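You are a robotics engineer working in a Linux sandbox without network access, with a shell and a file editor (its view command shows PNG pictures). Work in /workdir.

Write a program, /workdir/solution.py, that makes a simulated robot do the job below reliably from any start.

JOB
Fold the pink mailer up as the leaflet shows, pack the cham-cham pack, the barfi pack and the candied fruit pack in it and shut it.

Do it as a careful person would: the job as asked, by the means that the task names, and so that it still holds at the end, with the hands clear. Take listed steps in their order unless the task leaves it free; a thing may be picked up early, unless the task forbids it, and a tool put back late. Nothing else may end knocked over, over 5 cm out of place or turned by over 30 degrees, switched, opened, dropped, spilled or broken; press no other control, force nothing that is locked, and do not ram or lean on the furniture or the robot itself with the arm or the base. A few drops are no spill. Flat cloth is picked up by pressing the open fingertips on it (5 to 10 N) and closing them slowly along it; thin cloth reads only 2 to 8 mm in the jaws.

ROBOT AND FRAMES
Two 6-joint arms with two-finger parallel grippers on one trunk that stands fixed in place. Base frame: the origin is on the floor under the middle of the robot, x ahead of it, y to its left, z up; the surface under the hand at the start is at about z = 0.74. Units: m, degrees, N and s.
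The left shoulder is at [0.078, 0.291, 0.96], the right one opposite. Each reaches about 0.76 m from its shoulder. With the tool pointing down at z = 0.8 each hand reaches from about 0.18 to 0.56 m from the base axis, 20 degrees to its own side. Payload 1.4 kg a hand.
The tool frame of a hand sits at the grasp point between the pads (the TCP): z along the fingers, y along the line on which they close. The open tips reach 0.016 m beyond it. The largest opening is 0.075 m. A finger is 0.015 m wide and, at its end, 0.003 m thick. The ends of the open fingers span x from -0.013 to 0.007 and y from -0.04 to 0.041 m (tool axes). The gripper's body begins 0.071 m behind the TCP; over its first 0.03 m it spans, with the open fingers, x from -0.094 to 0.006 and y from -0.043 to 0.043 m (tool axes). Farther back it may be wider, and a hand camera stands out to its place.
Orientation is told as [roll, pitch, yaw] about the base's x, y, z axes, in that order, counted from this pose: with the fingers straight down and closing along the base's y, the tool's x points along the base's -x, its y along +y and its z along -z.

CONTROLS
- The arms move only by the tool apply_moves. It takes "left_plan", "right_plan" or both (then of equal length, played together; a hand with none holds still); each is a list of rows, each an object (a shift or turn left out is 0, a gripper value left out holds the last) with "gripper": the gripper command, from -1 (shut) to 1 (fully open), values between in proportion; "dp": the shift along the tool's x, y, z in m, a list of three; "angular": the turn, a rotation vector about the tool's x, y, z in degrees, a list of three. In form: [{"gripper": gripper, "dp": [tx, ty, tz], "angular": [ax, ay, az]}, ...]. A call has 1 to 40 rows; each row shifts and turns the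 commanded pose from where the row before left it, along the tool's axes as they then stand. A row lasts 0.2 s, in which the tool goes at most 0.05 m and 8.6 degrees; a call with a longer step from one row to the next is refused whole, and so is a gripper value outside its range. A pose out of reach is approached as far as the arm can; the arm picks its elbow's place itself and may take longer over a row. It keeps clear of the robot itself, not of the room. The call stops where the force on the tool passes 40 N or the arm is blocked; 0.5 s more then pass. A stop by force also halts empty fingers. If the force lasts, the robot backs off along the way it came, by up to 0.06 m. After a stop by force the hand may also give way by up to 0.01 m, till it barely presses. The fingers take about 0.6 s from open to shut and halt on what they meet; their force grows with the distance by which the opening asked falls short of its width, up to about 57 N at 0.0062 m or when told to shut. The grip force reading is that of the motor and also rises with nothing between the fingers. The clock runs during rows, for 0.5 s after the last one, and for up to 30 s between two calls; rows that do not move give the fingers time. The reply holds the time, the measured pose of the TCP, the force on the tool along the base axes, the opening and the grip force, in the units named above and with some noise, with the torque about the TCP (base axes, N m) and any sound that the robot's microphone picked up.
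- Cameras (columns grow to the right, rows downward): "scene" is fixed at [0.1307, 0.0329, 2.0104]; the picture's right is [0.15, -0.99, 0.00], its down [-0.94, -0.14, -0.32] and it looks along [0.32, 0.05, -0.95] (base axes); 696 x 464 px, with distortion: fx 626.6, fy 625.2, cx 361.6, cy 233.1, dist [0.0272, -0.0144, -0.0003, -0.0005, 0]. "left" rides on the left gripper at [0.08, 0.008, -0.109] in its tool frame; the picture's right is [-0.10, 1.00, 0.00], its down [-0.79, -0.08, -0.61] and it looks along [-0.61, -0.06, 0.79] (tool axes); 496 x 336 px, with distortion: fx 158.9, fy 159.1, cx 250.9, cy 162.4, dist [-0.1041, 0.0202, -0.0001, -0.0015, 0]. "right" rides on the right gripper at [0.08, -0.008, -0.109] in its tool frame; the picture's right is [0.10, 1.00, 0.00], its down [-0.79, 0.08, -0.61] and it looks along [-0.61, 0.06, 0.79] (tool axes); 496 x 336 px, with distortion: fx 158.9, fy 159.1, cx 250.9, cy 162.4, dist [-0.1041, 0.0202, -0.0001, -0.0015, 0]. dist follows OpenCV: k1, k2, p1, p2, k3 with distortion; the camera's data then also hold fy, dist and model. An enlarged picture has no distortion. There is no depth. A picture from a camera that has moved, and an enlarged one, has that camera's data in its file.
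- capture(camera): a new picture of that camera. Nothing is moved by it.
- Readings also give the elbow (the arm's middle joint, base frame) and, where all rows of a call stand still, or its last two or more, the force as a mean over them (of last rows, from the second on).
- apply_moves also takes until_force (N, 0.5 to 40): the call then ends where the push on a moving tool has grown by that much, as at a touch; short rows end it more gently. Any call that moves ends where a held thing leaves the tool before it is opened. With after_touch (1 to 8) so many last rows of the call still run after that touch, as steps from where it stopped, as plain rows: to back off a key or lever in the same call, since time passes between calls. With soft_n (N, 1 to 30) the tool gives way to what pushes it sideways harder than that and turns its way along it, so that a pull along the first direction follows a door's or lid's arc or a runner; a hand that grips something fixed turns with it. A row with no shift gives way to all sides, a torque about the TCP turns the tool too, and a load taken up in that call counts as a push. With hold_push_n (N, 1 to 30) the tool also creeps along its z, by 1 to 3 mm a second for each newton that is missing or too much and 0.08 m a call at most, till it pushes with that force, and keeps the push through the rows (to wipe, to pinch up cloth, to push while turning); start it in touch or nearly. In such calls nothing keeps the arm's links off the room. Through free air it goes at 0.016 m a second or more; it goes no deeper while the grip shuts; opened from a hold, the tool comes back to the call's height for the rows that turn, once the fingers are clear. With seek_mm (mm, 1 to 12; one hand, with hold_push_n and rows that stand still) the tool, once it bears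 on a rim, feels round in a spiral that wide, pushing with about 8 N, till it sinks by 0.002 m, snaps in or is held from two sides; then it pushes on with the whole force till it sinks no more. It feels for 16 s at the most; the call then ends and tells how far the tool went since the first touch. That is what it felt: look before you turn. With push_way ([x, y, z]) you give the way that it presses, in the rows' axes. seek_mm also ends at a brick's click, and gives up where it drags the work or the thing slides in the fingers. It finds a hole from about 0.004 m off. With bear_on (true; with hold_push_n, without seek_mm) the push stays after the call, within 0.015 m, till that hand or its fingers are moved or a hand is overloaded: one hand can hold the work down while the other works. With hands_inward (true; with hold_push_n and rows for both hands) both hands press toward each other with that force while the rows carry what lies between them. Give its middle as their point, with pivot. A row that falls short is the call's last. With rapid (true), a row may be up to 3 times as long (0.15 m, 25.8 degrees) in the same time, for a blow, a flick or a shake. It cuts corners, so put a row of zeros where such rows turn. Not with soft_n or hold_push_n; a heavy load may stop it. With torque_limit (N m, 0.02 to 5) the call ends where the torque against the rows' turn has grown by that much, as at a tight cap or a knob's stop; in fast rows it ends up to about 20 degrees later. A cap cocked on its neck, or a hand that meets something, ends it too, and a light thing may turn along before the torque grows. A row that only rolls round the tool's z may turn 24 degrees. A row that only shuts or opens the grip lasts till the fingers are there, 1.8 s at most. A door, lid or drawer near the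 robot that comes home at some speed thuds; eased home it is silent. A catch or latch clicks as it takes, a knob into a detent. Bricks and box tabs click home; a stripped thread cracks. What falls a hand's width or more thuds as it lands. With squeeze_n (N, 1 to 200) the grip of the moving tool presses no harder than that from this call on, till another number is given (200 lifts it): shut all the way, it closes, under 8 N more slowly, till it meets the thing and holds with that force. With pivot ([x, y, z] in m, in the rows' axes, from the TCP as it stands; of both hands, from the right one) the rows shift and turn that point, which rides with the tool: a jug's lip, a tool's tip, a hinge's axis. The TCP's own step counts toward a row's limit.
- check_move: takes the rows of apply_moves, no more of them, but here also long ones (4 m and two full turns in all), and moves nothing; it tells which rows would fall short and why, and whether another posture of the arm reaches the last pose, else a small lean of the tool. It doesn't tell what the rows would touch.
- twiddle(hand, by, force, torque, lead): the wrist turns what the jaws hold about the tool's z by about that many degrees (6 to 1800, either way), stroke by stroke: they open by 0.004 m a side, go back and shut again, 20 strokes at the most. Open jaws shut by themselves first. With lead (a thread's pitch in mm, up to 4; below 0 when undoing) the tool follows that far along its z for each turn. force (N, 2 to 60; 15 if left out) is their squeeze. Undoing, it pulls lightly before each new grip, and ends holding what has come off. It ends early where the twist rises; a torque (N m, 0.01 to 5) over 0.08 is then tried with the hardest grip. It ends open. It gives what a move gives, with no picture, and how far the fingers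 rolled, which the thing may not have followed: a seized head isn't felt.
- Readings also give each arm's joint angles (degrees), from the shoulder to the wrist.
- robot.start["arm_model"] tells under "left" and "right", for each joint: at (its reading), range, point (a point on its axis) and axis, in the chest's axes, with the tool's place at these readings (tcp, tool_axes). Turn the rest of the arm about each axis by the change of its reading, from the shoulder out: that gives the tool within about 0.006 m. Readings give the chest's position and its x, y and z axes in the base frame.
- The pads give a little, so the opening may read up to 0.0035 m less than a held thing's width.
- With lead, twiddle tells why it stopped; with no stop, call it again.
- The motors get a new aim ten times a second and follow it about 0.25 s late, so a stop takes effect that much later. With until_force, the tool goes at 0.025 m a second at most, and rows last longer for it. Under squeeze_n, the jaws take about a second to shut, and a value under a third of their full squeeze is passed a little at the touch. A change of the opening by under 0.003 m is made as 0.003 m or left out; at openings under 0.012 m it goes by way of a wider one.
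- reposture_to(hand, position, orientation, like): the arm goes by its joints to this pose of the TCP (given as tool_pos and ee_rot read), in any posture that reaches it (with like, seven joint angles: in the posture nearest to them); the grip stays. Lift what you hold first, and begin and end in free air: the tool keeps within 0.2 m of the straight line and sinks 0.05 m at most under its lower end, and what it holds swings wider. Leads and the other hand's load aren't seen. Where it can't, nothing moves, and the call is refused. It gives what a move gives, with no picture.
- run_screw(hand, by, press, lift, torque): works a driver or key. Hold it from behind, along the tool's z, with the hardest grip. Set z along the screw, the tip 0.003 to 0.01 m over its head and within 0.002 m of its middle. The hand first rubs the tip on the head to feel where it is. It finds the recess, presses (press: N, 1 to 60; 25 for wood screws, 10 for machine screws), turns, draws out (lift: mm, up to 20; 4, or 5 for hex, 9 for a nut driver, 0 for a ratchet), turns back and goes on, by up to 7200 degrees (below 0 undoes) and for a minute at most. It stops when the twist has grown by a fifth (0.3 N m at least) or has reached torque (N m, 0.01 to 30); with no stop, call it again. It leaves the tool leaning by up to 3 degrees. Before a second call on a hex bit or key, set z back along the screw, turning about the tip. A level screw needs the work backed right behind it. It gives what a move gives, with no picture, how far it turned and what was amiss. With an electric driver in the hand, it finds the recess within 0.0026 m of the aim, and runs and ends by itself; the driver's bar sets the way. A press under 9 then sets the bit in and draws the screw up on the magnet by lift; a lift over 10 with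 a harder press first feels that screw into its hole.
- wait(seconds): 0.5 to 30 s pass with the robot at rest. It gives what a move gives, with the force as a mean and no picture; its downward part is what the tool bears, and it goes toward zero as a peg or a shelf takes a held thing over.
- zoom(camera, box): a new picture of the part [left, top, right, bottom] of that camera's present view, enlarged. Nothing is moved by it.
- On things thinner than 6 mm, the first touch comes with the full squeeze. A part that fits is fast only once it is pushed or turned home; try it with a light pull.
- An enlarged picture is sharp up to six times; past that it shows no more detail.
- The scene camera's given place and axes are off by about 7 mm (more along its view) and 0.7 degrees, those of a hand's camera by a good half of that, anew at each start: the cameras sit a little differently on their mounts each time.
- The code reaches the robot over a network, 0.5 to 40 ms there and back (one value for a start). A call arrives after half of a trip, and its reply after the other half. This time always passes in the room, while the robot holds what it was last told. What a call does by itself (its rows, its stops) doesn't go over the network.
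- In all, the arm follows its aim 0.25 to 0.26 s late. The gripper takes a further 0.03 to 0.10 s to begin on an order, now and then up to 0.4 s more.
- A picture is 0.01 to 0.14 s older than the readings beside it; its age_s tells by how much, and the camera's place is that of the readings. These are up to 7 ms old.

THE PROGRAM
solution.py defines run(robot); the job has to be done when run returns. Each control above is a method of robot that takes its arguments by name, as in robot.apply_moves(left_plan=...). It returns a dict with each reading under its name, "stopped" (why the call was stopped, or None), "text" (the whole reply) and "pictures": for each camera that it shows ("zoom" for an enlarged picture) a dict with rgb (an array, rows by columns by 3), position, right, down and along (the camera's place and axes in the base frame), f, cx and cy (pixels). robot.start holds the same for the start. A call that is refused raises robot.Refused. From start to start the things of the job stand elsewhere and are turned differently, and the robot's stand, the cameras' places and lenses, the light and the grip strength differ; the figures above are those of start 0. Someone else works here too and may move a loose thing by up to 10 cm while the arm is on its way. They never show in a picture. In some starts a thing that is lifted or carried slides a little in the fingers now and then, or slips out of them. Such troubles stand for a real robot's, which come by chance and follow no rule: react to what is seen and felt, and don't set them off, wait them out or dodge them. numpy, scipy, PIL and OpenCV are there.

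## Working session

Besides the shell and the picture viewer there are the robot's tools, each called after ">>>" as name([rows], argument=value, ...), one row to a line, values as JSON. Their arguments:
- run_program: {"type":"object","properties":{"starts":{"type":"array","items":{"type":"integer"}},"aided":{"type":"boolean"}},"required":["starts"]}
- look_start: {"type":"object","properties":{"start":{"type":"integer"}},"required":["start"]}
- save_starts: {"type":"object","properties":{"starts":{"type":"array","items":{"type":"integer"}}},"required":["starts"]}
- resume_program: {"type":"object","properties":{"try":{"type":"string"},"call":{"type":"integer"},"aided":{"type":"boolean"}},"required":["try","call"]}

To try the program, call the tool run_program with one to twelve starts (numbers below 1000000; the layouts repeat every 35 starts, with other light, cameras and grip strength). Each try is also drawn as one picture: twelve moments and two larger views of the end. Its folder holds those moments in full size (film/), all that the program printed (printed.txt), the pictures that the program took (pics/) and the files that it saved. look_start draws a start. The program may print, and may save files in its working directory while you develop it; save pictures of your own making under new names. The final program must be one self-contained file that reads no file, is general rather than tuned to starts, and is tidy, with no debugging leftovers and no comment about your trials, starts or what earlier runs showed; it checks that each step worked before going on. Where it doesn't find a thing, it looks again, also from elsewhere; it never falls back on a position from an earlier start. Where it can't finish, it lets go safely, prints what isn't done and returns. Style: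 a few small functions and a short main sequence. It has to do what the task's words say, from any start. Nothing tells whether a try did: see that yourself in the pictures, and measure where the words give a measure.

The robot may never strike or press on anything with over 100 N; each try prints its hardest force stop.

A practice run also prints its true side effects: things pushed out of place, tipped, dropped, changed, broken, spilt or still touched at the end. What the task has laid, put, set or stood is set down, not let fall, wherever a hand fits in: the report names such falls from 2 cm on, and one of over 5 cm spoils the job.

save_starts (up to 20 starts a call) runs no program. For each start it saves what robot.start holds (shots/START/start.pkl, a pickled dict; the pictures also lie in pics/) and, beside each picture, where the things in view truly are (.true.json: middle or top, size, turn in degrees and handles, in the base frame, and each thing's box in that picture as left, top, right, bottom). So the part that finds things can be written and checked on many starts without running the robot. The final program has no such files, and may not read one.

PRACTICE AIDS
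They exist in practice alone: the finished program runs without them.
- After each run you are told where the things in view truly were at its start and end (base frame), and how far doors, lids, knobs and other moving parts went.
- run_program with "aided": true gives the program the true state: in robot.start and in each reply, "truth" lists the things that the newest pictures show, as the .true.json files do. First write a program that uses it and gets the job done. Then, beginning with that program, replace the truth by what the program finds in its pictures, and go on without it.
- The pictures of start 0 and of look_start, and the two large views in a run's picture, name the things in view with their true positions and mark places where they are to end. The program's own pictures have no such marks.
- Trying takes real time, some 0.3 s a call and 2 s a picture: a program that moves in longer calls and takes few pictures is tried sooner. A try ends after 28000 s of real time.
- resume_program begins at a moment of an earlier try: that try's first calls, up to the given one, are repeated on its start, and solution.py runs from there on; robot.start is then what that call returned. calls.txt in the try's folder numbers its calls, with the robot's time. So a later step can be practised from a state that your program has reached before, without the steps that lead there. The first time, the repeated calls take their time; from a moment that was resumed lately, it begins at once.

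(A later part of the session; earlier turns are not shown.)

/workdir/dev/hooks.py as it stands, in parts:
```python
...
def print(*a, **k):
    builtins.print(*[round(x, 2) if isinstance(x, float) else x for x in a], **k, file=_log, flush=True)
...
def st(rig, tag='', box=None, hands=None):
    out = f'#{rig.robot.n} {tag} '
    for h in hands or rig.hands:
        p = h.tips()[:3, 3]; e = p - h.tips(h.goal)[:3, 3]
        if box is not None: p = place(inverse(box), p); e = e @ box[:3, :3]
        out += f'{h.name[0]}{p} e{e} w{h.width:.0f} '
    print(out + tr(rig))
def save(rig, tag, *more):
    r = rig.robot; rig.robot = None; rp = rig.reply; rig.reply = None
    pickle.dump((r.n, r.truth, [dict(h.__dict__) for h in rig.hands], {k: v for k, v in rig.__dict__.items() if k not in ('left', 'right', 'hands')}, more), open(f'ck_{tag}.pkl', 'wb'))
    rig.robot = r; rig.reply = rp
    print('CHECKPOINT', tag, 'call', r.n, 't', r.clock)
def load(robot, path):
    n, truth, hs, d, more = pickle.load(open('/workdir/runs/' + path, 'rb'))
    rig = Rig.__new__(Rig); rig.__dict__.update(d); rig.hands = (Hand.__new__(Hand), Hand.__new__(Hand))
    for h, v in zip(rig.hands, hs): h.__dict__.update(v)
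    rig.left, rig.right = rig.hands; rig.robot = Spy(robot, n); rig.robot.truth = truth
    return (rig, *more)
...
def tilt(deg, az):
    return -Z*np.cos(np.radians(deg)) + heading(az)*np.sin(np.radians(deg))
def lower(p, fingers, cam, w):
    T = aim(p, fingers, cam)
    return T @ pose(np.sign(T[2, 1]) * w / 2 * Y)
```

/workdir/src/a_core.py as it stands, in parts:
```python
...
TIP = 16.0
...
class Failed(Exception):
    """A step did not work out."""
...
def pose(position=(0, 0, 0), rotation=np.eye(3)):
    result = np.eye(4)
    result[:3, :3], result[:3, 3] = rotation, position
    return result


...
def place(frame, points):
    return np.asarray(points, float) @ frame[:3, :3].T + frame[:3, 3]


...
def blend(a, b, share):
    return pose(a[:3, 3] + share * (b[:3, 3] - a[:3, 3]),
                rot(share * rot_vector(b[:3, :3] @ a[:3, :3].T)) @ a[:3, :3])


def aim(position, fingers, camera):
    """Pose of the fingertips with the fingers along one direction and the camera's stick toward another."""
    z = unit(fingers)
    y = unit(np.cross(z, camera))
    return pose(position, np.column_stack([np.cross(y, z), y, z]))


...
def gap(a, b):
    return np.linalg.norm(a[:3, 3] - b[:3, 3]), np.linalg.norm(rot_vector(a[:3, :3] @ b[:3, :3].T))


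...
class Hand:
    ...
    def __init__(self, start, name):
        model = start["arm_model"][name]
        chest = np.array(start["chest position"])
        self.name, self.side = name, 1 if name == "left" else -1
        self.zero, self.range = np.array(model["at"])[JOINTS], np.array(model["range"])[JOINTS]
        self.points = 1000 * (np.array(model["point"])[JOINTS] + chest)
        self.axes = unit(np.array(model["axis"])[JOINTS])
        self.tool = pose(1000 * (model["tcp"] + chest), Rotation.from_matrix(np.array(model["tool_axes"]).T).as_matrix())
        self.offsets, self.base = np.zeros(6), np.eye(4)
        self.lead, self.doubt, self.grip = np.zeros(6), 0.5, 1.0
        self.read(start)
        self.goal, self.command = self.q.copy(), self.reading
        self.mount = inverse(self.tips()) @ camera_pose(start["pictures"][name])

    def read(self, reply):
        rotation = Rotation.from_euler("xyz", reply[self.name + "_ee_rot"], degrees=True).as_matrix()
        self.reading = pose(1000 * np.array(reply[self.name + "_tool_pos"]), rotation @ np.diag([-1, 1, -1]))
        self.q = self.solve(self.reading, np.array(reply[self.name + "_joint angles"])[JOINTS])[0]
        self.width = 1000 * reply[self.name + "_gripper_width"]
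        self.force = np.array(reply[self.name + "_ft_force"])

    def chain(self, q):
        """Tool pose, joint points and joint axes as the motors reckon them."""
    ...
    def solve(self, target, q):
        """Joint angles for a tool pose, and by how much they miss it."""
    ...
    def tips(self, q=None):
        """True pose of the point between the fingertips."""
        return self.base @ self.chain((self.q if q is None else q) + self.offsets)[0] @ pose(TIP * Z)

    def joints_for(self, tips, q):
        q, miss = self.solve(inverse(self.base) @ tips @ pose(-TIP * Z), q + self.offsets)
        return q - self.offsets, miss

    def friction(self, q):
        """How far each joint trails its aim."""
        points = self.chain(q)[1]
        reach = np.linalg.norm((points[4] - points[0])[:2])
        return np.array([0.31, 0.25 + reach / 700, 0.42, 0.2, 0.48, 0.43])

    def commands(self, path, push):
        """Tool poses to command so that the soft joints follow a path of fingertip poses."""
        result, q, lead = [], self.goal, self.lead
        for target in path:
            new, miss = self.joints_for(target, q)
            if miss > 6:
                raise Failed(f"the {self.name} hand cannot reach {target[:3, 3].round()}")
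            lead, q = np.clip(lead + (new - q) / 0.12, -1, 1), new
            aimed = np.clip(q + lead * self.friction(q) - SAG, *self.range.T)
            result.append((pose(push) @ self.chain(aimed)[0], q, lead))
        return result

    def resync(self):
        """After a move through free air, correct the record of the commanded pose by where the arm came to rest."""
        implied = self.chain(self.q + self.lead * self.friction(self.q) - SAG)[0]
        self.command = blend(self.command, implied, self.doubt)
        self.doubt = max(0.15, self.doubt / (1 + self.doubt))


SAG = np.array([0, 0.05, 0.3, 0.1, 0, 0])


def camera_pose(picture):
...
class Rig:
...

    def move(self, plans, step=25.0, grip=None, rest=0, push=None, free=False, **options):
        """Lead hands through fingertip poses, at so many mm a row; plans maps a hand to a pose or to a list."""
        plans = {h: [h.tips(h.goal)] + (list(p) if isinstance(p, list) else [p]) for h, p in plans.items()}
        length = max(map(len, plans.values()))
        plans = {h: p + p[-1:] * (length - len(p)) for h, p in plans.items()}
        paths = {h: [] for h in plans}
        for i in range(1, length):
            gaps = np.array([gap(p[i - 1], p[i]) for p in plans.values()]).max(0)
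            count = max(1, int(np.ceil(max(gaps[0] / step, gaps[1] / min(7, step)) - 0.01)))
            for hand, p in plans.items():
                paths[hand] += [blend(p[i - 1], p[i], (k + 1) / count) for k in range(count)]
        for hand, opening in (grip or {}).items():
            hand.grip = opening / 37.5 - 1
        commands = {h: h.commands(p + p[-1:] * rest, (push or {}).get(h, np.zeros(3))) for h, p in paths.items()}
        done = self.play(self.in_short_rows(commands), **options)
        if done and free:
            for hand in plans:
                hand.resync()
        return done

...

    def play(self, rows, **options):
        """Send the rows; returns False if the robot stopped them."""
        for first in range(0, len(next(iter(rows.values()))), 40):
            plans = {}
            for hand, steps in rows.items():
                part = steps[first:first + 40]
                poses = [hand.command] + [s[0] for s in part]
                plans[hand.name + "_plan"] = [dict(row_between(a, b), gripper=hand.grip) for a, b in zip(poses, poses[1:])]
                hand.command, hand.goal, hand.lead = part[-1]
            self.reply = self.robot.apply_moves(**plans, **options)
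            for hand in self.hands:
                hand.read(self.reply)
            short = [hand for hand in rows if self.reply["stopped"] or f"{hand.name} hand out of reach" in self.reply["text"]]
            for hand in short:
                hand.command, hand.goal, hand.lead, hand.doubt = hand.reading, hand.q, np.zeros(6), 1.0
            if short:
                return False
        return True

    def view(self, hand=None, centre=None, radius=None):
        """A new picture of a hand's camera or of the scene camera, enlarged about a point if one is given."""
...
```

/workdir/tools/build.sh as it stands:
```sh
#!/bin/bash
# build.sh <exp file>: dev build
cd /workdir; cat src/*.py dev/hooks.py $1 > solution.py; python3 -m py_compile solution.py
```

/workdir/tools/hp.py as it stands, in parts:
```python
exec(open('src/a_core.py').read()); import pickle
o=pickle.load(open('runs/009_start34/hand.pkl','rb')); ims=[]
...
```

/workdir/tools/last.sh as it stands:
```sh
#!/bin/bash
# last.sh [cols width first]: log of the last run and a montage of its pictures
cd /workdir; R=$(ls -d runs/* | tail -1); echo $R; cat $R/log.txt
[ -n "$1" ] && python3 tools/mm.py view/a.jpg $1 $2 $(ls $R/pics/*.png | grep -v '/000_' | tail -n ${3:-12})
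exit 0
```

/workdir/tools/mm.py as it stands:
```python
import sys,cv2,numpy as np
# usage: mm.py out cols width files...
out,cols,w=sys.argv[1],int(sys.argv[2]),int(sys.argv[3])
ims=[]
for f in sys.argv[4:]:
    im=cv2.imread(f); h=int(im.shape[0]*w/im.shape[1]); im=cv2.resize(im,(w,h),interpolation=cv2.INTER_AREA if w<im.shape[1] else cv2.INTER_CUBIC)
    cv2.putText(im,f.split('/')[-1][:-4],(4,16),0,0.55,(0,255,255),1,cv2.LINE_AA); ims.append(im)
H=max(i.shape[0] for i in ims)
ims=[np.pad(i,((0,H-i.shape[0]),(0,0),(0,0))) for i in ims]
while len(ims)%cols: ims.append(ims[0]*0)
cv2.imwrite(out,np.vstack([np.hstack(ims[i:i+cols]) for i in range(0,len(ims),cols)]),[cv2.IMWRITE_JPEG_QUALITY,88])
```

```bash
cd /workdir; tools/last.sh 3 500 3
```

```text
runs/014_start34
#39 up l[-54.2  19.1  42.1] e[ 0.8 -0.9  2.1] w0 r[  59.6 -123.7   42.1] e[-2.4 -0.2  0.6] w0 [402 -18 742 y-97 t0] lo0 rfe0 lbe0 F0 B-0 lt-0 lfe0 li-0 lw0 ro0 L0
  TEXT 41 right hand out of reach, approached as far as the arm can: row 5 (row 5: the arm would meet the robot's body; short by 0.006 m and 0.0 degrees)
#41 under l[-49.4  20.6   4.1] e[5.6 0.6 1.1] w0 r[  62.2 -124.5   17.8] e[0. 0. 0.] w0 [403 -22 741 y-97 t0] lo0 lbe0 rfe0 F0 B0 lt-0 lfe0 li-0 lw0 ro0 L-0
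#43 15 r[  62.4 -107.2    5.8] e[ 0.4 -4.8  1. ] w0 [403 -22 741 y-97 t0] lo0 rfe0 F-0 lbe0 B0 lt-0 lfe0 li-0 ro0 lw0 L-0
   F [-4.2, -0.6, 4.6]
#44 30 r[ 59.7 -97.3  16.5] e[-2.3 -0.2 -2.1] w0 [404 -23 741 y-96 t0] lo0 F0 rfe0 lbe0 B0 lt-0 lfe0 li-0 ro0 lw0 rt-0
   F [-0.1, 0.7, -1.1]
#45 45 r[ 61.  -86.2  28.3] e[-1.   0.7 -1.5] w0 [404 -23 741 y-96 t0] lo0 F0 rfe0 lbe0 B0 lt-0 lfe0 li-0 ro0 lw0 rt-0
   F [-0.9, 0.0, -1.8]
#46 60 r[ 60.9 -77.2  37.2] e[-1.1  0.2 -1.2] w0 [404 -23 741 y-96 t0] lo0 F0 rfe0 lbe0 B0 lt-0 lfe0 ro0 li-0 rt-0 lw0
   F [-0.7, 2.3, -1.3]
#47 45 r[ 62.5 -86.7  28.3] e[ 0.5  0.1 -1.5] w0 [404 -23 741 y-96 t0] lo0 rfe0 F0 lbe0 B0 lt-0 lfe0 li-0 ro0 rt-0 lw0
   F [0.4, 1.5, 0.5]
#48 20 r[ 62.  -95.6   7.7] e[-0.   0.9 -1.7] w0 [404 -23 741 y-96 t0] lo0 rfe0 F-0 lbe0 B0 lt-0 lfe0 li-0 ro0 lw0 rt-0
   F [-0.9, -0.9, 2.2]
#49 60 r[ 60.7 -75.5  37.4] e[-1.3  1.9 -1.1] w0 [404 -23 741 y-96 t0] lo0 F0 rfe0 lbe0 B0 lt-0 lfe0 ro0 li-0 rt-0 lw0
   F [-0.2, 0.7, -1.3]
#50 75 r[ 62.  -65.7  42.4] e[-0.   0.3 -1.8] w0 [404 -23 741 y-96 t0] lo0 lbe0 F0 rfe0 B0 lt-0 lfe0 ro0 li-0 rt-0 lw0
   F [-1.6, -1.5, 1.1]
#51 90 r[ 61.4 -54.2  44.8] e[-0.6  0.3 -1.7] w0 [404 -23 741 y-96 t0] lo0 lbe0 F0 rfe0 B0 lt-0 ro0 lfe0 li-0 rt-0 lw0
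   F [-3.4, -2.5, 0.7]
#52 70 r[ 60.5 -69.2  43.1] e[-1.5  0.5  0.4] w0 [404 -23 741 y-96 t0] lo0 lbe0 F0 rfe0 B0 lt-0 lfe0 ro0 li-0 rt-0 lw0
   F [1.8, 1.2, -0.8]
#53 50 r[ 60.1 -82.6  32.3] e[-1.9  0.9 -1.1] w0 [404 -23 741 y-96 t0] lo0 F0 rfe0 lbe0 B0 lt-0 lfe0 ro0 li-0 rt-0 lw0
   F [1.5, 0.4, 1.8]
#54 30 r[ 63.3 -92.4  18.4] e[ 1.3  0.1 -2.2] w0 [404 -23 741 y-96 t0] lo0 rfe0 F0 lbe0 B0 lt-0 lfe0 li-0 ro0 rt-0 lw0
   F [0.4, 0.5, 0.5]
#55 70 r[ 61.3 -69.2  41.7] e[-0.7  0.5 -1.1] w0 [404 -23 741 y-96 t0] lo0 lbe0 F0 rfe0 B0 lt-0 lfe0 ro0 li-0 rt-0 lw0
   F [-1.7, -1.0, 0.2]
#56 90 r[ 61.9 -53.7  44.6] e[-0.1  0.8 -1.9] w0 [404 -23 741 y-96 t0] lo0 lbe0 F0 rfe0 B0 lt-0 ro0 lfe0 li-0 rt-0 lw0
   F [-2.9, -2.0, -0.3]
#57 105 r[ 61.9 -41.6  43.8] e[-0.1  1.2 -2. ] w0 [404 -23 741 y-96 t0] lo0 lbe0 F0 rfe0 B0 lt-0 ro0 lfe0 rt-0 li-0 rbe0
   F [-4.1, -1.2, 0.6]
#58 120 r[ 61.9 -30.3  39.6] e[-0.1  1.3 -2.4] w0 [404 -23 741 y-96 t0] lo0 lbe0 ro0 B0 rfe0 F-0 lt-0 rt-0 lfe0 li-0 rbe0
   F [-3.8, -3.0, 0.4]
#60 100 r[ 59.8 -44.7  46.2] e[-2.2  2.  -0.2] w0 [404 -24 741 y-96 t0] lo0 lbe0 F0 rfe0 B0 lt-0 ro0 lfe0 rt-0 li-0 lw0
   F [3.3, 1.6, 0.1]
#61 80 r[ 61.  -61.7  44.1] e[-1.   0.6 -1.2] w0 [404 -24 741 y-96 t0] lo0 lbe0 F0 rfe0 B0 lt-0 ro0 lfe0 li-0 rt-0 lw0
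   F [2.3, 3.1, -1.2]
#62 60 r[ 61.6 -76.1  38.5] e[-0.4  0.5 -0.4] w0 [404 -24 741 y-96 t0] lo0 rfe0 F0 lbe0 B0 lt-0 lfe0 ro0 li-0 rt-0 lw0
   F [1.8, 2.0, 0.2]
#63 40 r[ 62.2 -88.3  25.5] e[ 0.2  0.3 -1.8] w0 [404 -24 741 y-96 t0] lo0 F0 rfe0 lbe0 B0 lt-0 lfe0 li-0 ro0 rt-0 lw0
   F [1.0, -0.3, 1.9]
#64 wait r[ 62.2 -88.3  25.5] e[ 0.2  0.3 -1.8] w0 [404 -24 741 y-96 t0] lo0 rfe0 F0 lbe0 B0 lt-0 lfe0 li-0 ro0 rt-0 lw0
#65 wait r[ 62.2 -88.3  25.5] e[ 0.2  0.3 -1.8] w0 [404 -24 741 y-96 t0] lo0 rfe0 F0 lbe0 B0 lt-0 lfe0 li-0 ro0 rt-0 lw0
real 72.52 cpu 0.86
```

```bash
cd /workdir
cat > dev/e9.py <<'E'
def exp(robot):
    rig,B=load(robot,'008_start34/ck_cal.pkl'); L,R=rig.hands
    hold=lambda z: B@aim([-30,0,z],tilt(12,0),-Y)
    w=40
    f=lambda u,z,t,v=25: B@lower([u,v,z],tilt(t,180),-Y,w)
    rig.move({L:hold(40),R:f(222,40,12)},grip={L:0,R:w},free=True); st(rig,'up',B)
    rig.move({L:hold(3)},step=8,push={L:-50*Z})
    for t,lag in((12,25),):
        rig.move({R:[f(224,25,t),f(222,2,t)]},step=8,push={R:-3*Z}); st(rig,f'down {t}',B)
        rig.move({R:f(208,2,t)},step=3,push={R:-3*Z+B[:3,:3]@[-lag,0,0]}); st(rig,f'in',B,[R]); print('   F',rig.reply['right_ft_force'],rig.reply['left_ft_force'])
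        for a in (5,10,15,20,25,30,35,40,45,50,60,70):
            d=np.array([np.cos(np.radians(a)),0,np.sin(np.radians(a))])
            u,_,z=np.array([152,0,2])+56*d
            rig.move({R:f(u,z,t)},step=3,push={R:B[:3,:3]@(-lag*d)}); st(rig,f'{a}',B,[R]); print('   F',rig.reply['right_ft_force'])
            ang=sum(rig.robot.truth[k]['now'] for k in('right outer wall','right wall top','right inner wall'))
            if a>=15 and ang<best-5: break
            best=ang
        rig.move({R:f(224,z+10,t)},step=8); st(rig,'off',B,[R])
E
tools/build.sh dev/e9.py
```

```text
(no output)
```

>>> resume_program(try="008_start34", call=29, aided=true)

```text
start 34: the program ran to its end; ended at 53 s after 17 calls; force stops 0; side effects: sweet box is still touched; picture: runs/015_start34/film.png
truly, at the start (base frame, m): pink mailer middle [0.412, -0.018, 0.741], turned -97.0 degrees; cham-cham pack middle [0.368, -0.308, 0.752], turned -166.0 degrees; pink mailer inside top [0.416, -0.018, 0.743], turned -97.0 degrees; barfi pack middle [0.47, 0.261, 0.75], turned 16.0 degrees; candied fruit pack middle [0.538, -0.327, 0.75], turned 36.0 degrees; pink mailer left front ear middle [0.347, 0.099, 0.741], turned to -0.0 degrees (shut 90.0, open 0.0); pink mailer front wall middle [0.333, -0.007, 0.741], turned to 0.0 degrees (shut 90.0, open 0.0); pink mailer left outer wall middle [0.427, 0.099, 0.741], turned to -0.0 degrees (shut 90.0, open 0.0); pink mailer left wall top middle [0.431, 0.131, 0.741], turned to -0.0 degrees (shut 90.0, open 0.0); pink mailer left inner wall middle [0.435, 0.162, 0.741], turned to -0.0 degrees (shut 90.0, open 0.0); pink mailer right front ear middle [0.321, -0.114, 0.741], turned to -0.0 degrees (shut 90.0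, open 0.0); pink mailer left back ear middle [0.504, 0.079, 0.741], turned to 0.0 degrees (shut 90.0, open 0.0); pink mailer right inner wall middle [0.39, -0.197, 0.741], turned to -0.0 degrees (shut 90.0, open 0.0); pink mailer right wall top middle [0.394, -0.166, 0.741], turned to -0.0 degrees (shut 90.0, open 0.0); pink mailer right outer wall middle [0.398, -0.134, 0.741], turned to -0.0 degrees (shut 90.0, open 0.0); pink mailer back wall middle [0.492, -0.028, 0.741], turned to -0.0 degrees (shut 90.0, open 0.0)
truly, at the end (base frame, m): pink mailer middle [0.413, -0.018, 0.741], turned -97.0 degrees; cham-cham pack middle [0.368, -0.308, 0.752], turned -166.0 degrees; pink mailer inside top [0.417, -0.018, 0.743], turned -97.0 degrees; barfi pack middle [0.47, 0.261, 0.75], turned 16.0 degrees; candied fruit pack middle [0.538, -0.327, 0.75], turned 36.0 degrees; pink mailer back wall middle [0.493, -0.028, 0.741], turned to 0.0 degrees (shut 90.0, open 0.0); pink mailer left outer wall middle [0.428, 0.099, 0.742], turned to 0.0 degrees (shut 90.0, open 0.0); pink mailer right inner wall middle [0.39, -0.198, 0.743], turned to -0.0 degrees (shut 90.0, open 0.0); pink mailer front wall middle [0.333, -0.008, 0.742], turned to 0.0 degrees (shut 90.0, open 0.0); pink mailer right wall top middle [0.394, -0.166, 0.742], turned to -0.2 degrees (shut 90.0, open 0.0); pink mailer left back ear middle [0.505, 0.079, 0.742], turned to 0.0 degrees (shut 90.0, open 0.0); pink mailer left front ear middle [0.348, 0.099, 0.742], turned to 0.0 degrees (shut 90.0, open 0.0); pink mailer left wall top middle [0.432, 0.131, 0.742], turned to -0.0 degrees (shut 90.0, open 0.0); pink mailer right outer wall middle [0.398, -0.134, 0.742], turned to 0.8 degrees (shut 90.0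, open 0.0); pink mailer right back ear middle [0.478, -0.134, 0.742], turned to 0.0 degrees (shut 90.0, open 0.0); pink mailer left inner wall middle [0.436, 0.162, 0.742], turned to -0.0 degrees (shut 90.0, open 0.0)
truly, parts that move: pink mailer left front ear turns from 90 (shut) to 0 (open) degrees: -0 at the start, -0 to -0 on the way, 0 at the end; pink mailer front wall turns from 90 (shut) to 0 (open) degrees: 0 at the start, 0 to 0 on the way, 0 at the end; pink mailer left outer wall turns from 90 (shut) to 0 (open) degrees: -0 at the start, -0 to -0 on the way, 0 at the end; pink mailer left wall top turns from 90 (shut) to 0 (open) degrees: -0 at the start, -0 to -0 on the way, -0 at the end; pink mailer left inner wall turns from 90 (shut) to 0 (open) degrees: -0 at the start, -0 to -0 on the way, -0 at the end; pink mailer right front ear turns from 90 (shut) to 0 (open) degrees: -0 at the start, -0 to -0 on the way, 0 at the end; pink mailer left back ear turns from 90 (shut) to 0 (open) degrees: 0 at the start, 0 to 0 on the way, 0 at the end; pink mailer right inner wall turns from 90 (shut) to 0 (open) degrees: -0 at the start, -0 to 14.6 on the way, -0 at the end
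```

```bash
cd /workdir; tools/last.sh
```

```text
runs/015_start34
#30 up l[-28.3  -0.   42.2] e[ 1.7 -0.   2.2] w0 r[201.8  24.2  44.7] e[-0.7 -0.8  0.5] w40 [412 -18 741 y-97 t0] ri-0 rt-0 lo-0 B-0 F0 ro-0 lbe0 lfe-0 rbe0 lt-0 rfe-0
#32 down 12 l[-27.3   0.9   2.1] e[ 2.7  0.9 -0.9] w0 r[200.4  24.    5.7] e[-2.  -1.  -0.5] w40 [413 -18 741 y-97 t0] ri-0 rt-0 lo0 B0 F0 ro0 lbe0 lfe0 rbe0 lt-0 rfe0
#33 in r[186.8  25.1   3.9] e[-1.6  0.1 -2.3] w40 [413 -18 741 y-97 t0] ri-0 rt-0 ro0 B0 lo0 F0 rbe0 lbe0 lfe0 lt-0 rfe0
   F [-2.0, -5.9, 3.3] [-4.1, 7.2, 18.7]
#34 5 r[187.2  25.4   5.8] e[-1.   0.4 -5.2] w40 [413 -18 741 y-97 t0] ri-0 rt-0 ro1 B0 lo0 F0 rbe0 lbe0 lfe0 lt-0 rfe0
   F [-0.4, -5.5, -1.2]
#35 10 r[186.9  25.8   7.5] e[-0.7  0.8 -8.4] w40 [413 -18 741 y-97 t0] ri-0 rt-0 ro1 B0 lo0 F0 rbe0 lbe0 lfe0 lt-0 rfe0
   F [1.4, -5.1, -1.7]
#36 15 r[186.9  25.6  10.5] e[  0.4   0.6 -10.2] w40 [413 -18 741 y-97 t0] ri0 rt1 ro2 B0 lo0 F0 rbe0 lbe0 lfe0 lt-0 rfe0
   F [0.5, -5.6, -0.8]
#37 20 r[186.8  25.5  12.4] e[  1.7   0.6 -12.9] w40 [413 -18 741 y-97 t0] ri1 rt2 ro2 B0 lo0 F0 rbe0 lbe0 lfe0 lt-0 rfe0
   F [-0.5, -6.0, -2.4]
#38 25 r[186.3  25.4  15.1] e[  3.1   0.4 -14.7] w41 [413 -18 741 y-97 t0] ri2 rt3 ro3 B0 lo0 F0 rbe0 lbe0 lfe0 lt-0 rfe0
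   F [-0.7, -6.0, -2.0]
#39 30 r[186.3  25.5  17.6] e[  5.3   0.5 -16.6] w40 [413 -18 741 y-97 t0] ri3 rt3 ro3 B0 lo0 F0 rbe0 lbe0 lfe0 lt-0 rfe0
   F [-1.6, -6.2, -0.9]
#40 35 r[185.6  25.5  20.3] e[  7.3   0.5 -18. ] w40 [413 -18 741 y-97 t0] ri4 rt5 ro3 B0 lo0 F0 rbe0 lbe0 lfe0 lt-0 rfe0
   F [0.8, -6.7, -1.3]
#41 40 r[185.1  25.6  22. ] e[  9.7   0.6 -20.1] w41 [413 -18 741 y-97 t0] ri5 rt6 ro3 B0 lo0 F0 rbe0 lbe0 lfe0 lt-0 rfe0
   F [0.6, -5.8, -1.2]
#42 45 r[184.5  25.6  23.6] e[ 12.5   0.6 -22.1] w41 [413 -18 741 y-97 t0] ri6 rt6 ro3 B0 lo0 F0 rbe0 lbe0 lfe0 lt-0 rfe0
   F [-0.1, -6.4, -1.5]
#43 50 r[183.6  25.7  26.7] e[ 15.2   0.7 -22.4] w41 [413 -18 741 y-97 t0] ri8 rt8 ro3 B0 lo0 F0 rbe0 lbe0 lfe0 lt-0 rfe0
   F [-0.3, -7.5, 0.4]
#44 60 r[181.4  25.3  30.9] e[ 21.    0.3 -23.8] w41 [413 -18 741 y-97 t0] ri12 rt12 ro2 B0 lo0 F0 rbe0 lbe0 lfe0 lt-0 rfe0
   F [-2.9, -7.0, 0.9]
#45 70 r[179.1  25.8  32.2] e[ 27.5   0.8 -26.6] w41 [413 -18 741 y-97 t0] ri15 rt14 ro-0 B0 lo0 F0 rbe0 lbe0 lfe0 lt-0 rfe0
   F [-0.9, -7.6, -0.2]
#46 off r[202.8  27.7  69.8] e[-1.6  2.7  1. ] w40 [413 -18 741 y-97 t0] B0 lo0 ri-0 F0 rt-0 lbe0 lfe0 lt-0 ro1 rbe0 li-0
real 32.8 cpu 0.74
```

```bash
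cd /workdir
cat > dev/e10.py <<'E'
def exp(robot):
    rig,B=load(robot,'008_start34/ck_cal.pkl'); L,R=rig.hands
    hold=lambda z: B@aim([-30,70,z],tilt(12,0),-Y)
    w=0
    f=lambda u,z,t,v=76: B@lower([u,v,z],tilt(t,180),-Y,w)
    rig.move({L:hold(40),R:f(146,40,12)},grip={L:0,R:w},free=True); st(rig,'up',B)
    rig.move({L:hold(3)},step=8,push={L:-50*Z})
    t=8;lag=30
    rig.move({R:[f(146,25,t),f(144,1,t)]},step=8,push={R:-3*Z}); st(rig,f'down {t}',B)
    rig.move({R:f(133,1,t)},step=3,push={R:-3*Z+B[:3,:3]@[-lag,0,0]}); st(rig,f'in',B,[R]); print('   F',rig.reply['right_ft_force'],rig.reply['left_ft_force'])
    a=0
    for k in range(14):
        a=rig.robot.truth['right back ear']['now']
        d=np.array([np.cos(np.radians(a)),0,np.sin(np.radians(a))]); n=np.array([-d[2],0,d[0]])
        u,_,z=np.array([85,0,1])+48*d
        rig.move({R:f(u,z,t)},step=3,push={R:B[:3,:3]@(-lag*d+n*(7+min(a,25)*0.55))}); st(rig,f'{a}',B,[R]); print('   F',rig.reply['right_ft_force'])
        b=rig.robot.truth['right back ear']['now']
        if b<a-3 or b>60: break
    rig.view(R)
    rig.move({R:f(146,z+15,t)},step=8); st(rig,'off',B,[R])
    rig.robot.wait(seconds=10); st(rig,'wait',B,[R])
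    save(rig,'ear',B)
E
tools/build.sh dev/e10.py
```

```text
(no output)
```

>>> resume_program(try="008_start34", call=29, aided=true)

```text
start 34: the program ran to its end; ended at 62 s after 21 calls; force stops 0; side effects: sweet box back is still touched; picture: runs/016_start34/film.png
truly, at the start (base frame, m): pink mailer middle [0.412, -0.018, 0.741], turned -97.0 degrees; cham-cham pack middle [0.368, -0.308, 0.752], turned -166.0 degrees; pink mailer inside top [0.416, -0.018, 0.743], turned -97.0 degrees; barfi pack middle [0.47, 0.261, 0.75], turned 16.0 degrees; candied fruit pack middle [0.538, -0.327, 0.75], turned 36.0 degrees; pink mailer left front ear middle [0.347, 0.099, 0.741], turned to -0.0 degrees (shut 90.0, open 0.0); pink mailer front wall middle [0.333, -0.007, 0.741], turned to 0.0 degrees (shut 90.0, open 0.0); pink mailer left outer wall middle [0.427, 0.099, 0.741], turned to -0.0 degrees (shut 90.0, open 0.0); pink mailer left wall top middle [0.431, 0.131, 0.741], turned to -0.0 degrees (shut 90.0, open 0.0); pink mailer left inner wall middle [0.435, 0.162, 0.741], turned to -0.0 degrees (shut 90.0, open 0.0); pink mailer right front ear middle [0.321, -0.114, 0.741], turned to -0.0 degrees (shut 90.0, open 0.0); pink mailer left back ear middle [0.504, 0.079, 0.741], turned to 0.0 degrees (shut 90.0, open 0.0); pink mailer right inner wall middle [0.39, -0.197, 0.741], turned to -0.0 degrees (shut 90.0, open 0.0); pink mailer right wall top middle [0.394, -0.166, 0.741], turned to -0.0 degrees (shut 90.0, open 0.0); pink mailer right outer wall middle [0.398, -0.134, 0.741], turned to -0.0 degrees (shut 90.0, open 0.0); pink mailer back wall middle [0.492, -0.028, 0.741], turned to -0.0 degrees (shut 90.0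, open 0.0)
truly, at the end (base frame, m): pink mailer middle [0.413, -0.018, 0.742], turned -97.0 degrees; cham-cham pack middle [0.368, -0.308, 0.752], turned -166.0 degrees; pink mailer inside top [0.417, -0.018, 0.743], turned -97.0 degrees; barfi pack middle [0.47, 0.261, 0.75], turned 16.0 degrees; candied fruit pack middle [0.538, -0.327, 0.75], turned 36.0 degrees; pink mailer back wall middle [0.493, -0.028, 0.741], turned to 0.0 degrees (shut 90.0, open 0.0); pink mailer right back ear middle [0.478, -0.134, 0.742], turned to 0.0 degrees (shut 90.0, open 0.0); pink mailer left back ear middle [0.505, 0.079, 0.742], turned to 0.0 degrees (shut 90.0, open 0.0); pink mailer right wall top middle [0.394, -0.166, 0.742], turned to -0.0 degrees (shut 90.0, open 0.0); pink mailer right outer wall middle [0.398, -0.134, 0.742], turned to 0.0 degrees (shut 90.0, open 0.0); pink mailer right inner wall middle [0.39, -0.198, 0.742], turned to -0.0 degrees (shut 90.0, open 0.0); pink mailer lid middle [0.571, -0.038, 0.742], turned to 0.0 degrees (shut 90.0, open 0.0); pink mailer right lid wing middle [0.559, -0.135, 0.742], turned to 0.0 degrees (shut 90.0, open 0.0); pink mailer left outer wall middle [0.427, 0.099, 0.742], turned to 0.0 degrees (shut 90.0, open 0.0); pink mailer left lid wing middle [0.583, 0.06, 0.742], turned to 0.0 degrees (shut 90.0, open 0.0); pink mailer left wall top middle [0.431, 0.131, 0.742], turned to -0.0 degrees (shut 90.0, open 0.0)
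truly, parts that move: pink mailer left front ear turns from 90 (shut) to 0 (open) degrees: -0 at the start, -0 to -0 on the way, -0 at the end; pink mailer front wall turns from 90 (shut) to 0 (open) degrees: 0 at the start, 0 to 0 on the way, 0 at the end; pink mailer left outer wall turns from 90 (shut) to 0 (open) degrees: -0 at the start, -0 to -0 on the way, 0 at the end; pink mailer left wall top turns from 90 (shut) to 0 (open) degrees: -0 at the start, -0 to -0 on the way, -0 at the end; pink mailer left inner wall turns from 90 (shut) to 0 (open) degrees: -0 at the start, -0 to -0 on the way, -0 at the end; pink mailer right front ear turns from 90 (shut) to 0 (open) degrees: -0 at the start, -0 to -0 on the way, -0 at the end; pink mailer left back ear turns from 90 (shut) to 0 (open) degrees: 0 at the start, 0 to 0 on the way, 0 at the end; pink mailer right inner wall turns from 90 (shut) to 0 (open) degrees: -0 at the start, -0 to -0 on the way, -0 at the end
```

```bash
cd /workdir; tools/last.sh
```

```text
runs/016_start34
#30 up l[-29.5  66.1  35.7] e[ 0.6 -3.7 -4.2] w0 r[144.9  74.3  40.4] e[-1.1 -1.7  0.4] w0 [412 -18 741 y-97 t0] B-0 rbe0 lbe0 rt-0 ro-0 ri-0 lo-0 rw0 L-0 lw0 lt-0
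#32 down 8 l[-25.5  73.4   3. ] e[ 4.5  3.4 -0. ] w0 r[143.7  75.5   1.2] e[-0.3 -0.5  0.2] w0 [413 -18 742 y-97 t0] B0 rbe0 rt-0 lbe0 ro0 ri-0 L0 rw0 lo0 lw0 lt-0
#33 in r[131.6  76.2   1.6] e[-1.4  0.2  0.6] w0 [413 -18 742 y-97 t0] rbe-0 B0 lbe0 rt-0 ro0 ri-0 rw0 L0 lo0 lw0 lt-0
   F [-3.2, -6.2, 2.8] [-0.5, 2.2, 16.7]
#34 -0.0 r[131.7  76.3   2.9] e[-1.3  0.3  1.9] w0 [413 -18 742 y-97 t0] rbe1 B0 lbe0 rt-0 ro0 ri-0 rw0 L0 lo0 lw0 lt-0
   F [-2.7, -6.1, 0.4]
#35 0.7 r[131.9  76.4   3.3] e[-1.1  0.4  1.7] w0 [413 -18 742 y-97 t0] rbe1 B0 lbe0 rt-0 ro0 ri-0 rw0 L0 lo0 lw0 lt-0
   F [-0.7, -5.2, -0.4]
#36 0.9 r[131.8  76.6   3.2] e[-1.2  0.6  1.4] w0 [413 -18 742 y-97 t0] rbe1 B0 lbe0 rt-0 ro0 ri-0 rw0 L0 lo0 lw0 lt-0
   F [-1.1, -5.7, -0.3]
#37 0.6 r[131.8  76.5   3. ] e[-1.2  0.5  1.5] w0 [413 -18 742 y-97 t0] rbe1 B0 lbe0 rt-0 ro0 ri-0 rw0 L0 lo0 lw0 lt-0
   F [-1.2, -6.9, 0.1]
#38 0.6 r[131.8  76.5   3. ] e[-1.2  0.5  1.5] w0 [413 -18 742 y-97 t0] rbe1 B0 lbe0 rt-0 ro0 ri-0 rw0 L0 lo0 lw0 lt-0
   F [-1.3, -6.8, -0.8]
#39 0.6 r[131.8  76.5   3. ] e[-1.2  0.5  1.5] w0 [413 -18 742 y-97 t0] rbe1 B0 lbe0 rt-0 ro0 ri-0 rw0 L0 lo0 lw0 lt-0
   F [-0.3, -5.7, -1.3]
#40 0.6 r[131.8  76.5   2.9] e[-1.2  0.5  1.4] w0 [413 -18 742 y-97 t0] rbe1 B0 lbe0 rt-0 ro0 ri-0 rw0 L0 lo0 lw0 lt-0
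   F [-0.9, -6.4, 0.3]
#41 0.6 r[131.8  76.5   2.9] e[-1.2  0.5  1.4] w0 [413 -18 742 y-97 t0] rbe1 B0 lbe0 rt-0 ro0 ri-0 rw0 L0 lo0 lw0 lt-0
   F [-0.9, -5.7, -0.1]
#42 0.6 r[131.7  76.5   2.9] e[-1.3  0.5  1.4] w0 [413 -18 742 y-97 t0] rbe1 B0 lbe0 rt-0 ro0 ri-0 rw0 L0 lo0 lw0 lt-0
   F [-1.0, -6.3, 0.5]
#43 0.6 r[131.7  76.5   2.9] e[-1.3  0.5  1.4] w0 [413 -18 742 y-97 t0] rbe1 B0 lbe0 rt-0 ro0 ri-0 rw0 L0 lo0 lw0 lt-0
   F [-0.6, -5.7, 0.3]
#44 0.6 r[131.7  76.5   2.9] e[-1.3  0.5  1.4] w0 [413 -18 742 y-97 t0] rbe1 B0 lbe0 rt-0 ro0 ri-0 rw0 L0 lo0 lw0 lt-0
   F [-0.3, -5.6, -0.3]
#45 0.6 r[131.7  76.5   2.9] e[-1.3  0.5  1.4] w0 [413 -18 742 y-97 t0] rbe1 B0 lbe0 rt-0 ro0 ri-0 rw0 L0 lo0 lw0 lt-0
   F [-0.4, -7.4, -0.4]
#46 0.6 r[131.7  76.5   2.9] e[-1.3  0.5  1.4] w0 [413 -18 742 y-97 t0] rbe1 B0 lbe0 rt-0 ro0 ri-0 rw0 L0 lo0 lw0 lt-0
   F [-0.5, -7.1, 0.0]
#47 0.6 r[131.7  76.5   2.9] e[-1.3  0.5  1.4] w0 [413 -18 742 y-97 t0] rbe1 B0 lbe0 rt-0 ro0 ri-0 rw0 L0 lo0 lw0 lt-0
   F [-0.1, -6.4, 0.8]
#49 off r[148.7  78.1  16.9] e[2.7 2.1 0.4] w0 [413 -18 742 y-97 t0] B0 rbe0 lbe0 rt-0 ro0 ri-0 L0 rw0 lo0 lw0 lt-0
#50 wait r[148.7  78.1  16.9] e[2.7 2.1 0.4] w0 [413 -18 742 y-97 t0] B0 rbe0 lbe0 rt-0 ro0 ri-0 L0 rw0 lo0 lw0 lt-0
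CHECKPOINT ear call 50 t 61.7
real 44.06 cpu 0.82
```

```bash
cd /workdir; cat > dev/e11.py <<'E'
def exp(robot):
    rig,B=load(robot,'008_start34/ck_cal.pkl'); L,R=rig.hands
    D=[]
    def rec(h):
        qc=h.solve(h.command,h.q)[0]; tool,pts,ax=h.chain(h.q)
        J=np.vstack([np.cross(ax,tool[:3,3]-pts).T/1000,ax.T])
        tau=J.T@np.r_[h.force,rig.reply[h.name+'_torque']]
        D.append(np.r_[np.radians(qc-h.q),tau]); print(h.name,qc-h.q,np.round(tau,2).tolist(),h.force)
    hold=lambda z: B@aim([-60,0,z],-Z,-Y)
    g=lambda z: B@aim([150,0,z],-Z,-Y)
    rig.move({L:hold(40),R:g(40)},grip={L:0,R:0},free=True,rest=3); rec(L);rec(R)
    rig.move({L:hold(3),R:g(3)},step=8,push={L:-50*Z,R:-50*Z},rest=3); rec(L);rec(R)
    for p in ([25,0,-50],[0,25,-50],[-25,0,-50],[0,-25,-50],[0,0,-30],[0,0,-10]):
        p=np.array(p,float)
        rig.move({L:hold(3),R:g(3)},step=8,push={L:p,R:p},rest=3); rec(L);rec(R)
    D=np.array(D)
    for j in range(6):
        A=np.c_[D[:,j],np.ones(len(D))]; k=np.linalg.lstsq(A,D[:,6+j],rcond=None)[0]; print(j,np.round(k,2).tolist(),float(np.std(A@k-D[:,6+j])))
E
tools/build.sh dev/e11.py
```

```text
(no output)
```

>>> resume_program(try="008_start34", call=29, aided=true)

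```text
start 34: the program ran to its end; ended at 44 s after 8 calls; force stops 1, the hardest at 45 N; side effects: sweet box is still touched; sweet box right side is still touched; sweet box right roll is still touched; picture: runs/017_start34/film.png
truly, at the start (base frame, m): pink mailer middle [0.412, -0.018, 0.741], turned -97.0 degrees; cham-cham pack middle [0.368, -0.308, 0.752], turned -166.0 degrees; pink mailer inside top [0.416, -0.018, 0.743], turned -97.0 degrees; barfi pack middle [0.47, 0.261, 0.75], turned 16.0 degrees; candied fruit pack middle [0.538, -0.327, 0.75], turned 36.0 degrees; pink mailer left front ear middle [0.347, 0.099, 0.741], turned to -0.0 degrees (shut 90.0, open 0.0); pink mailer front wall middle [0.333, -0.007, 0.741], turned to 0.0 degrees (shut 90.0, open 0.0); pink mailer left outer wall middle [0.427, 0.099, 0.741], turned to -0.0 degrees (shut 90.0, open 0.0); pink mailer left wall top middle [0.431, 0.131, 0.741], turned to -0.0 degrees (shut 90.0, open 0.0); pink mailer left inner wall middle [0.435, 0.162, 0.741], turned to -0.0 degrees (shut 90.0, open 0.0); pink mailer right front ear middle [0.321, -0.114, 0.741], turned to -0.0 degrees (shut 90.0, open 0.0); pink mailer left back ear middle [0.504, 0.079, 0.741], turned to 0.0 degrees (shut 90.0, open 0.0); pink mailer right inner wall middle [0.39, -0.197, 0.741], turned to -0.0 degrees (shut 90.0, open 0.0); pink mailer right wall top middle [0.394, -0.166, 0.741], turned to -0.0 degrees (shut 90.0, open 0.0); pink mailer right outer wall middle [0.398, -0.134, 0.741], turned to -0.0 degrees (shut 90.0, open 0.0); pink mailer back wall middle [0.492, -0.028, 0.741], turned to -0.0 degrees (shut 90.0, open 0.0)
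truly, at the end (base frame, m): pink mailer middle [0.412, -0.018, 0.741], turned -97.0 degrees; cham-cham pack middle [0.368, -0.308, 0.752], turned -166.0 degrees; pink mailer inside top [0.416, -0.018, 0.743], turned -97.0 degrees; barfi pack middle [0.47, 0.261, 0.75], turned 16.0 degrees; candied fruit pack middle [0.538, -0.327, 0.75], turned 36.0 degrees; pink mailer right wall top middle [0.394, -0.166, 0.742], turned to 0.2 degrees (shut 90.0, open 0.0); pink mailer right outer wall middle [0.398, -0.134, 0.741], turned to -0.0 degrees (shut 90.0, open 0.0); pink mailer right inner wall middle [0.39, -0.197, 0.742], turned to -0.0 degrees (shut 90.0, open 0.0); pink mailer left outer wall middle [0.427, 0.099, 0.742], turned to 0.6 degrees (shut 90.0, open 0.0); pink mailer right back ear middle [0.477, -0.134, 0.742], turned to -0.0 degrees (shut 90.0, open 0.0); pink mailer right front ear middle [0.321, -0.114, 0.742], turned to -0.0 degrees (shut 90.0, open 0.0); pink mailer left wall top middle [0.431, 0.131, 0.742], turned to 0.0 degrees (shut 90.0, open 0.0); pink mailer left back ear middle [0.504, 0.079, 0.742], turned to 0.0 degrees (shut 90.0, open 0.0); pink mailer left front ear middle [0.348, 0.099, 0.742], turned to 1.0 degrees (shut 90.0, open 0.0); pink mailer back wall middle [0.493, -0.028, 0.742], turned to 0.1 degrees (shut 90.0, open 0.0); pink mailer front wall middle [0.333, -0.008, 0.742], turned to 0.6 degrees (shut 90.0, open 0.0)
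truly, parts that move: pink mailer left front ear turns from 90 (shut) to 0 (open) degrees: -0 at the start, -0 to 1 on the way, 1 at the end; pink mailer front wall turns from 90 (shut) to 0 (open) degrees: 0 at the start, 0 to 0.6 on the way, 0.6 at the end; pink mailer left outer wall turns from 90 (shut) to 0 (open) degrees: -0 at the start, -0 to 0.6 on the way, 0.6 at the end; pink mailer left wall top turns from 90 (shut) to 0 (open) degrees: -0 at the start, -0 to -0 on the way, 0 at the end; pink mailer left inner wall turns from 90 (shut) to 0 (open) degrees: -0 at the start, -0 to -0 on the way, -0 at the end; pink mailer right front ear turns from 90 (shut) to 0 (open) degrees: -0 at the start, -0 to -0 on the way, -0 at the end; pink mailer left back ear turns from 90 (shut) to 0 (open) degrees: 0 at the start, 0 to 0 on the way, 0 at the end; pink mailer right inner wall turns from 90 (shut) to 0 (open) degrees: -0 at the start, -0 to -0 on the way, -0 at the end
```

```bash
cd /workdir; tools/last.sh
```

```text
runs/017_start34
left [ 0.3  0.9 -0.5  0.4  0.4  0.3] [0.14, 0.23, 1.0, 0.94, -0.0, -0.09] [-3.3  2.1  0.9]
right [ 0.1  1.  -0.7 -0.2  0.6  0.2] [-0.33, -0.06, 0.69, 0.66, 0.16, -0.11] [-2.  -1.9  1.4]
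  STOP 31 stopped in row 3 (right hand): the force on the tool passed its limit at 45 N (the readings are from after the stop); the commanded pose is now the measured one
left [0. 0. 0. 0. 0. 0.] [-0.52, -0.52, -0.66, -0.41, 0.15, 0.01] [ 2.  -0.1  0.4]
right [0. 0. 0. 0. 0. 0.] [0.13, -0.54, -0.02, 0.29, -0.05, -0.02] [-0.8  0.   2.1]
left [ -1.2   4.1   1.5 -10.6   1.7  -0.3] [0.59, -5.43, -0.72, 2.64, -0.37, -0.11] [-6.8  3.4 16.2]
right [ -0.6   5.4   0.7 -11.1   2.    0.1] [0.48, -6.35, -1.05, 2.53, -0.54, -0.02] [-6.1 -1.  21.7]
left [-1.3  4.2  3.1 -5.7  3.6 -0.7] [1.26, -7.28, -3.65, 0.33, -0.91, 0.23] [-0.8 -3.  16.9]
right [  1.4   5.2   2.4 -10.5  -1.7   1.6] [-1.73, -8.17, -3.49, 1.31, 0.52, -0.25] [ 1.  -4.7 24.2]
left [ 1.2  4.7  2.8 -4.2  0.5  1.1] [-1.13, -7.66, -3.9, 0.27, 0.05, -0.08] [ 2.2  1.6 17.9]
right [-0.   6.   3.  -5.4 -0.7  0.1] [-1.08, -8.74, -4.09, 0.82, 0.07, -0.08] [ 0.1 -3.1 26.4]
left [ 1.1  5.1  0.3 -8.5 -1.   1.3] [-1.1, -5.03, -0.6, 2.44, 0.25, -0.26] [-4.3  6.3 15.2]
right [-1.2  5.8  1.5 -6.3  5.3 -1.3] [1.26, -7.16, -2.74, 1.21, -1.21, 0.23] [-3.3  2.5 22.3]
left [-0.4  2.5  1.6 -4.6 -0.2 -0.2] [0.19, -4.96, -2.7, 0.05, -0.26, 0.08] [ 1.2 -1.5 11. ]
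right [ 0.4  3.5  0.5 -3.8  2.5  0.3] [-0.07, -3.85, -0.77, 1.29, -0.25, -0.05] [-3.3 -1.6 13.3]
left [-0.4  0.5  1.  -1.9 -0.1 -0.1] [0.21, -2.06, -1.6, -0.47, -0.15, 0.09] [ 2.  -2.1  3.7]
right [ 0.2  0.9  0.2 -0.8  2.   0.2] [0.17, -1.65, -0.82, 0.12, -0.22, 0.04] [-0.1  0.5  4.7]
0 [-52.7, -0.12] 0.38
1 [-74.83, -0.28] 1.12
2 [-72.18, -0.19] 0.46
3 [-10.81, 0.01] 0.61
4 [-12.54, 0.03] 0.17
5 [-9.57, 0.0] 0.07
real 16.32 cpu 0.67
```

```bash
cd /workdir
python3 - <<'E'
import re
s=open('src/a_core.py').read()
s=s.replace('''        self.lead, self.doubt, self.grip = np.zeros(6), 0.5, 1.0
''','''        self.lead, self.load, self.doubt, self.grip = np.zeros(6), np.zeros(6), 0.5, 1.0
''')
s=s.replace('''    def commands(self, path, push):
        """Tool poses to command so that the soft joints follow a path of fingertip poses."""
        result, q, lead = [], self.goal, self.lead
        for target in path:
            new, miss = self.joints_for(target, q)
            if miss > 6:
                raise Failed(f"the {self.name} hand cannot reach {target[:3, 3].round()}")
            lead, q = np.clip(lead + (new - q) / 0.12, -1, 1), new
            aimed = np.clip(q + lead * self.friction(q) - SAG, *self.range.T)
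            result.append((pose(push) @ self.chain(aimed)[0], q, lead))
        return result
''','''    def give(self, q, load):
        """How far each joint gives way when the fingertips exert a force (N) and a torque (N m)."""
        tool, points, axes = self.chain(q)
        levers = np.cross(axes, place(tool, TIP * Z) - points) / 1000
        return np.degrees((levers @ load[:3] + axes @ load[3:]) / STIFFNESS)

    def commands(self, path):
        """Tool poses to command so that the soft joints follow a path of fingertip poses and loads."""
        result, q, lead = [], self.goal, self.lead
        for target, load in path:
            new, miss = self.joints_for(target, q)
            if miss > 6:
                raise Failed(f"the {self.name} hand cannot reach {target[:3, 3].round()}")
            lead, q = np.clip(lead + (new - q) / 0.12, -1, 1), new
            aimed = np.clip(q + lead * self.friction(q) - SAG + self.give(q, load), *self.range.T)
            result.append((self.chain(aimed)[0], q, lead, load))
        return result
''')
s=s.replace('''SAG = np.array([0, 0.05, 0.3, 0.1, 0, 0])
''','''SAG = np.array([0, 0.05, 0.3, 0.1, 0, 0])
STIFFNESS = np.array([80, 80, 80, 10, 10, 10])
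''')
a=s.index('    def move(self, plans'); b=s.index('    def play(self')
s=s[:a]+'''    def move(self, plans, step=25.0, grip=None, rest=0, free=False, **options):
        """Lead hands through stations, at so many mm a row; plans maps a hand to a station or to a list of them.

        A station is a fingertip pose, or a pair of such a pose and the load that the hand is to exert there.
        """
        def station(item):
            target, load = item if isinstance(item, tuple) else (item, ())
            return target, np.r_[load, np.zeros(6)][:6]

        plans = {h: [(h.tips(h.goal), h.load)] + [station(s) for s in (p if isinstance(p, list) else [p])]
                 for h, p in plans.items()}
        length = max(map(len, plans.values()))
        plans = {h: p + p[-1:] * (length - len(p)) for h, p in plans.items()}
        paths = {h: [] for h in plans}
        for i in range(1, length):
            gaps = np.array([[*gap(p[i - 1][0], p[i][0]), np.linalg.norm(p[i][1] - p[i - 1][1])] for p in plans.values()])
            count = max(1, int(np.ceil((gaps / [step, min(7, step), 2.5]).max() - 0.01)))
            for hand, p in plans.items():
                (a, load_a), (b, load_b) = p[i - 1:i + 1]
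                paths[hand] += [(blend(a, b, t), load_a + t * (load_b - load_a)) for t in np.arange(1, count + 1) / count]
        for hand, opening in (grip or {}).items():
            hand.grip = opening / 37.5 - 1
        done = self.play(self.in_short_rows({h: h.commands(p + p[-1:] * rest) for h, p in paths.items()}), **options)
        if done and free:
            for hand in plans:
                hand.resync()
        return done

    @staticmethod
    def in_short_rows(commands):
        rows = {hand: [] for hand in commands}
        last = {hand: hand.command for hand in commands}
        for steps in zip(*commands.values()):
            gaps = np.array([gap(last[hand], s[0]) for hand, s in zip(commands, steps)]).max(0)
            count = int(max(gaps[0] / 48, gaps[1] / 8.3)) + 1
            for hand, (target, *state) in zip(commands, steps):
                rows[hand] += [(blend(last[hand], target, (k + 1) / count), *state) for k in range(count)]
                last[hand] = target
        return rows

'''+s[b:]
s=s.replace("hand.command, hand.goal, hand.lead = part[-1]","hand.command, hand.goal, hand.lead, hand.load = part[-1]")
s=s.replace("hand.command, hand.goal, hand.lead, hand.doubt = hand.reading, hand.q, np.zeros(6), 1.0","hand.command, hand.goal, hand.doubt = hand.reading, hand.q, 1.0\n                hand.lead, hand.load = np.zeros((2, 6))")
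open('src/a_core.py','w').write(s)
s=open('dev/hooks.py').read()
s=s.replace("for h, v in zip(rig.hands, hs): h.__dict__.update(v)","for h, v in zip(rig.hands, hs): h.load = np.zeros(6); h.__dict__.update(v)")
s=s.replace("out += f'{h.name[0]}{p} e{e} w{h.width:.0f} '","out += f'{h.name[0]}{p} e{e} r{gap(h.tips(), h.tips(h.goal))[1]:.1f} w{h.width:.0f} '")
open('dev/hooks.py','w').write(s)
E
cat > dev/e10.py <<'E'
def exp(robot):
    rig,B=load(robot,'008_start34/ck_cal.pkl'); L,R=rig.hands
    W=lambda v: B[:3,:3]@v
    hold=lambda z: B@aim([-30,70,z],tilt(12,0),-Y)
    w=0
    f=lambda u,z,t,v=76: B@lower([u,v,z],tilt(t,180),-Y,w)
    rig.move({L:hold(40),R:f(146,40,12)},grip={L:0,R:w},free=True); st(rig,'up',B)
    rig.move({L:[hold(3),(hold(3),-14*Z)]},step=8)
    t=8;N=7
    rig.move({R:[f(146,25,t),f(144,1,t),(f(144,1,t),-1*Z)]},step=8); st(rig,f'down {t}',B)
    rig.move({R:[(f(132,1,t),-1*Z),(f(132,1,t),W([-N,0,-1]))]},step=3); st(rig,f'in',B,[R]); print('   F',rig.reply['right_ft_force'],rig.reply['left_ft_force'])
    for k in range(14):
        a=rig.robot.truth['right back ear']['now']
        d=np.array([np.cos(np.radians(a)),0,np.sin(np.radians(a))]); n=np.array([-d[2],0,d[0]])
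        u,_,z=np.array([85,0,1])+47*d
        rig.move({R:(f(u,z,t),W(-N*d+n*(2+k*0.5)))},step=3); st(rig,f'{a} T{2+k*0.5}',B,[R]); print('   F',rig.reply['right_ft_force'])
        b=rig.robot.truth['right back ear']['now']
        if b<a-3 or b>60: break
    rig.view(R)
    rig.move({R:f(146,z+15,t)},step=8); st(rig,'off',B,[R])
    rig.robot.wait(seconds=10); st(rig,'wait',B,[R])
    save(rig,'ear',B)
E
tools/build.sh dev/e10.py
```

```text
(no output)
```

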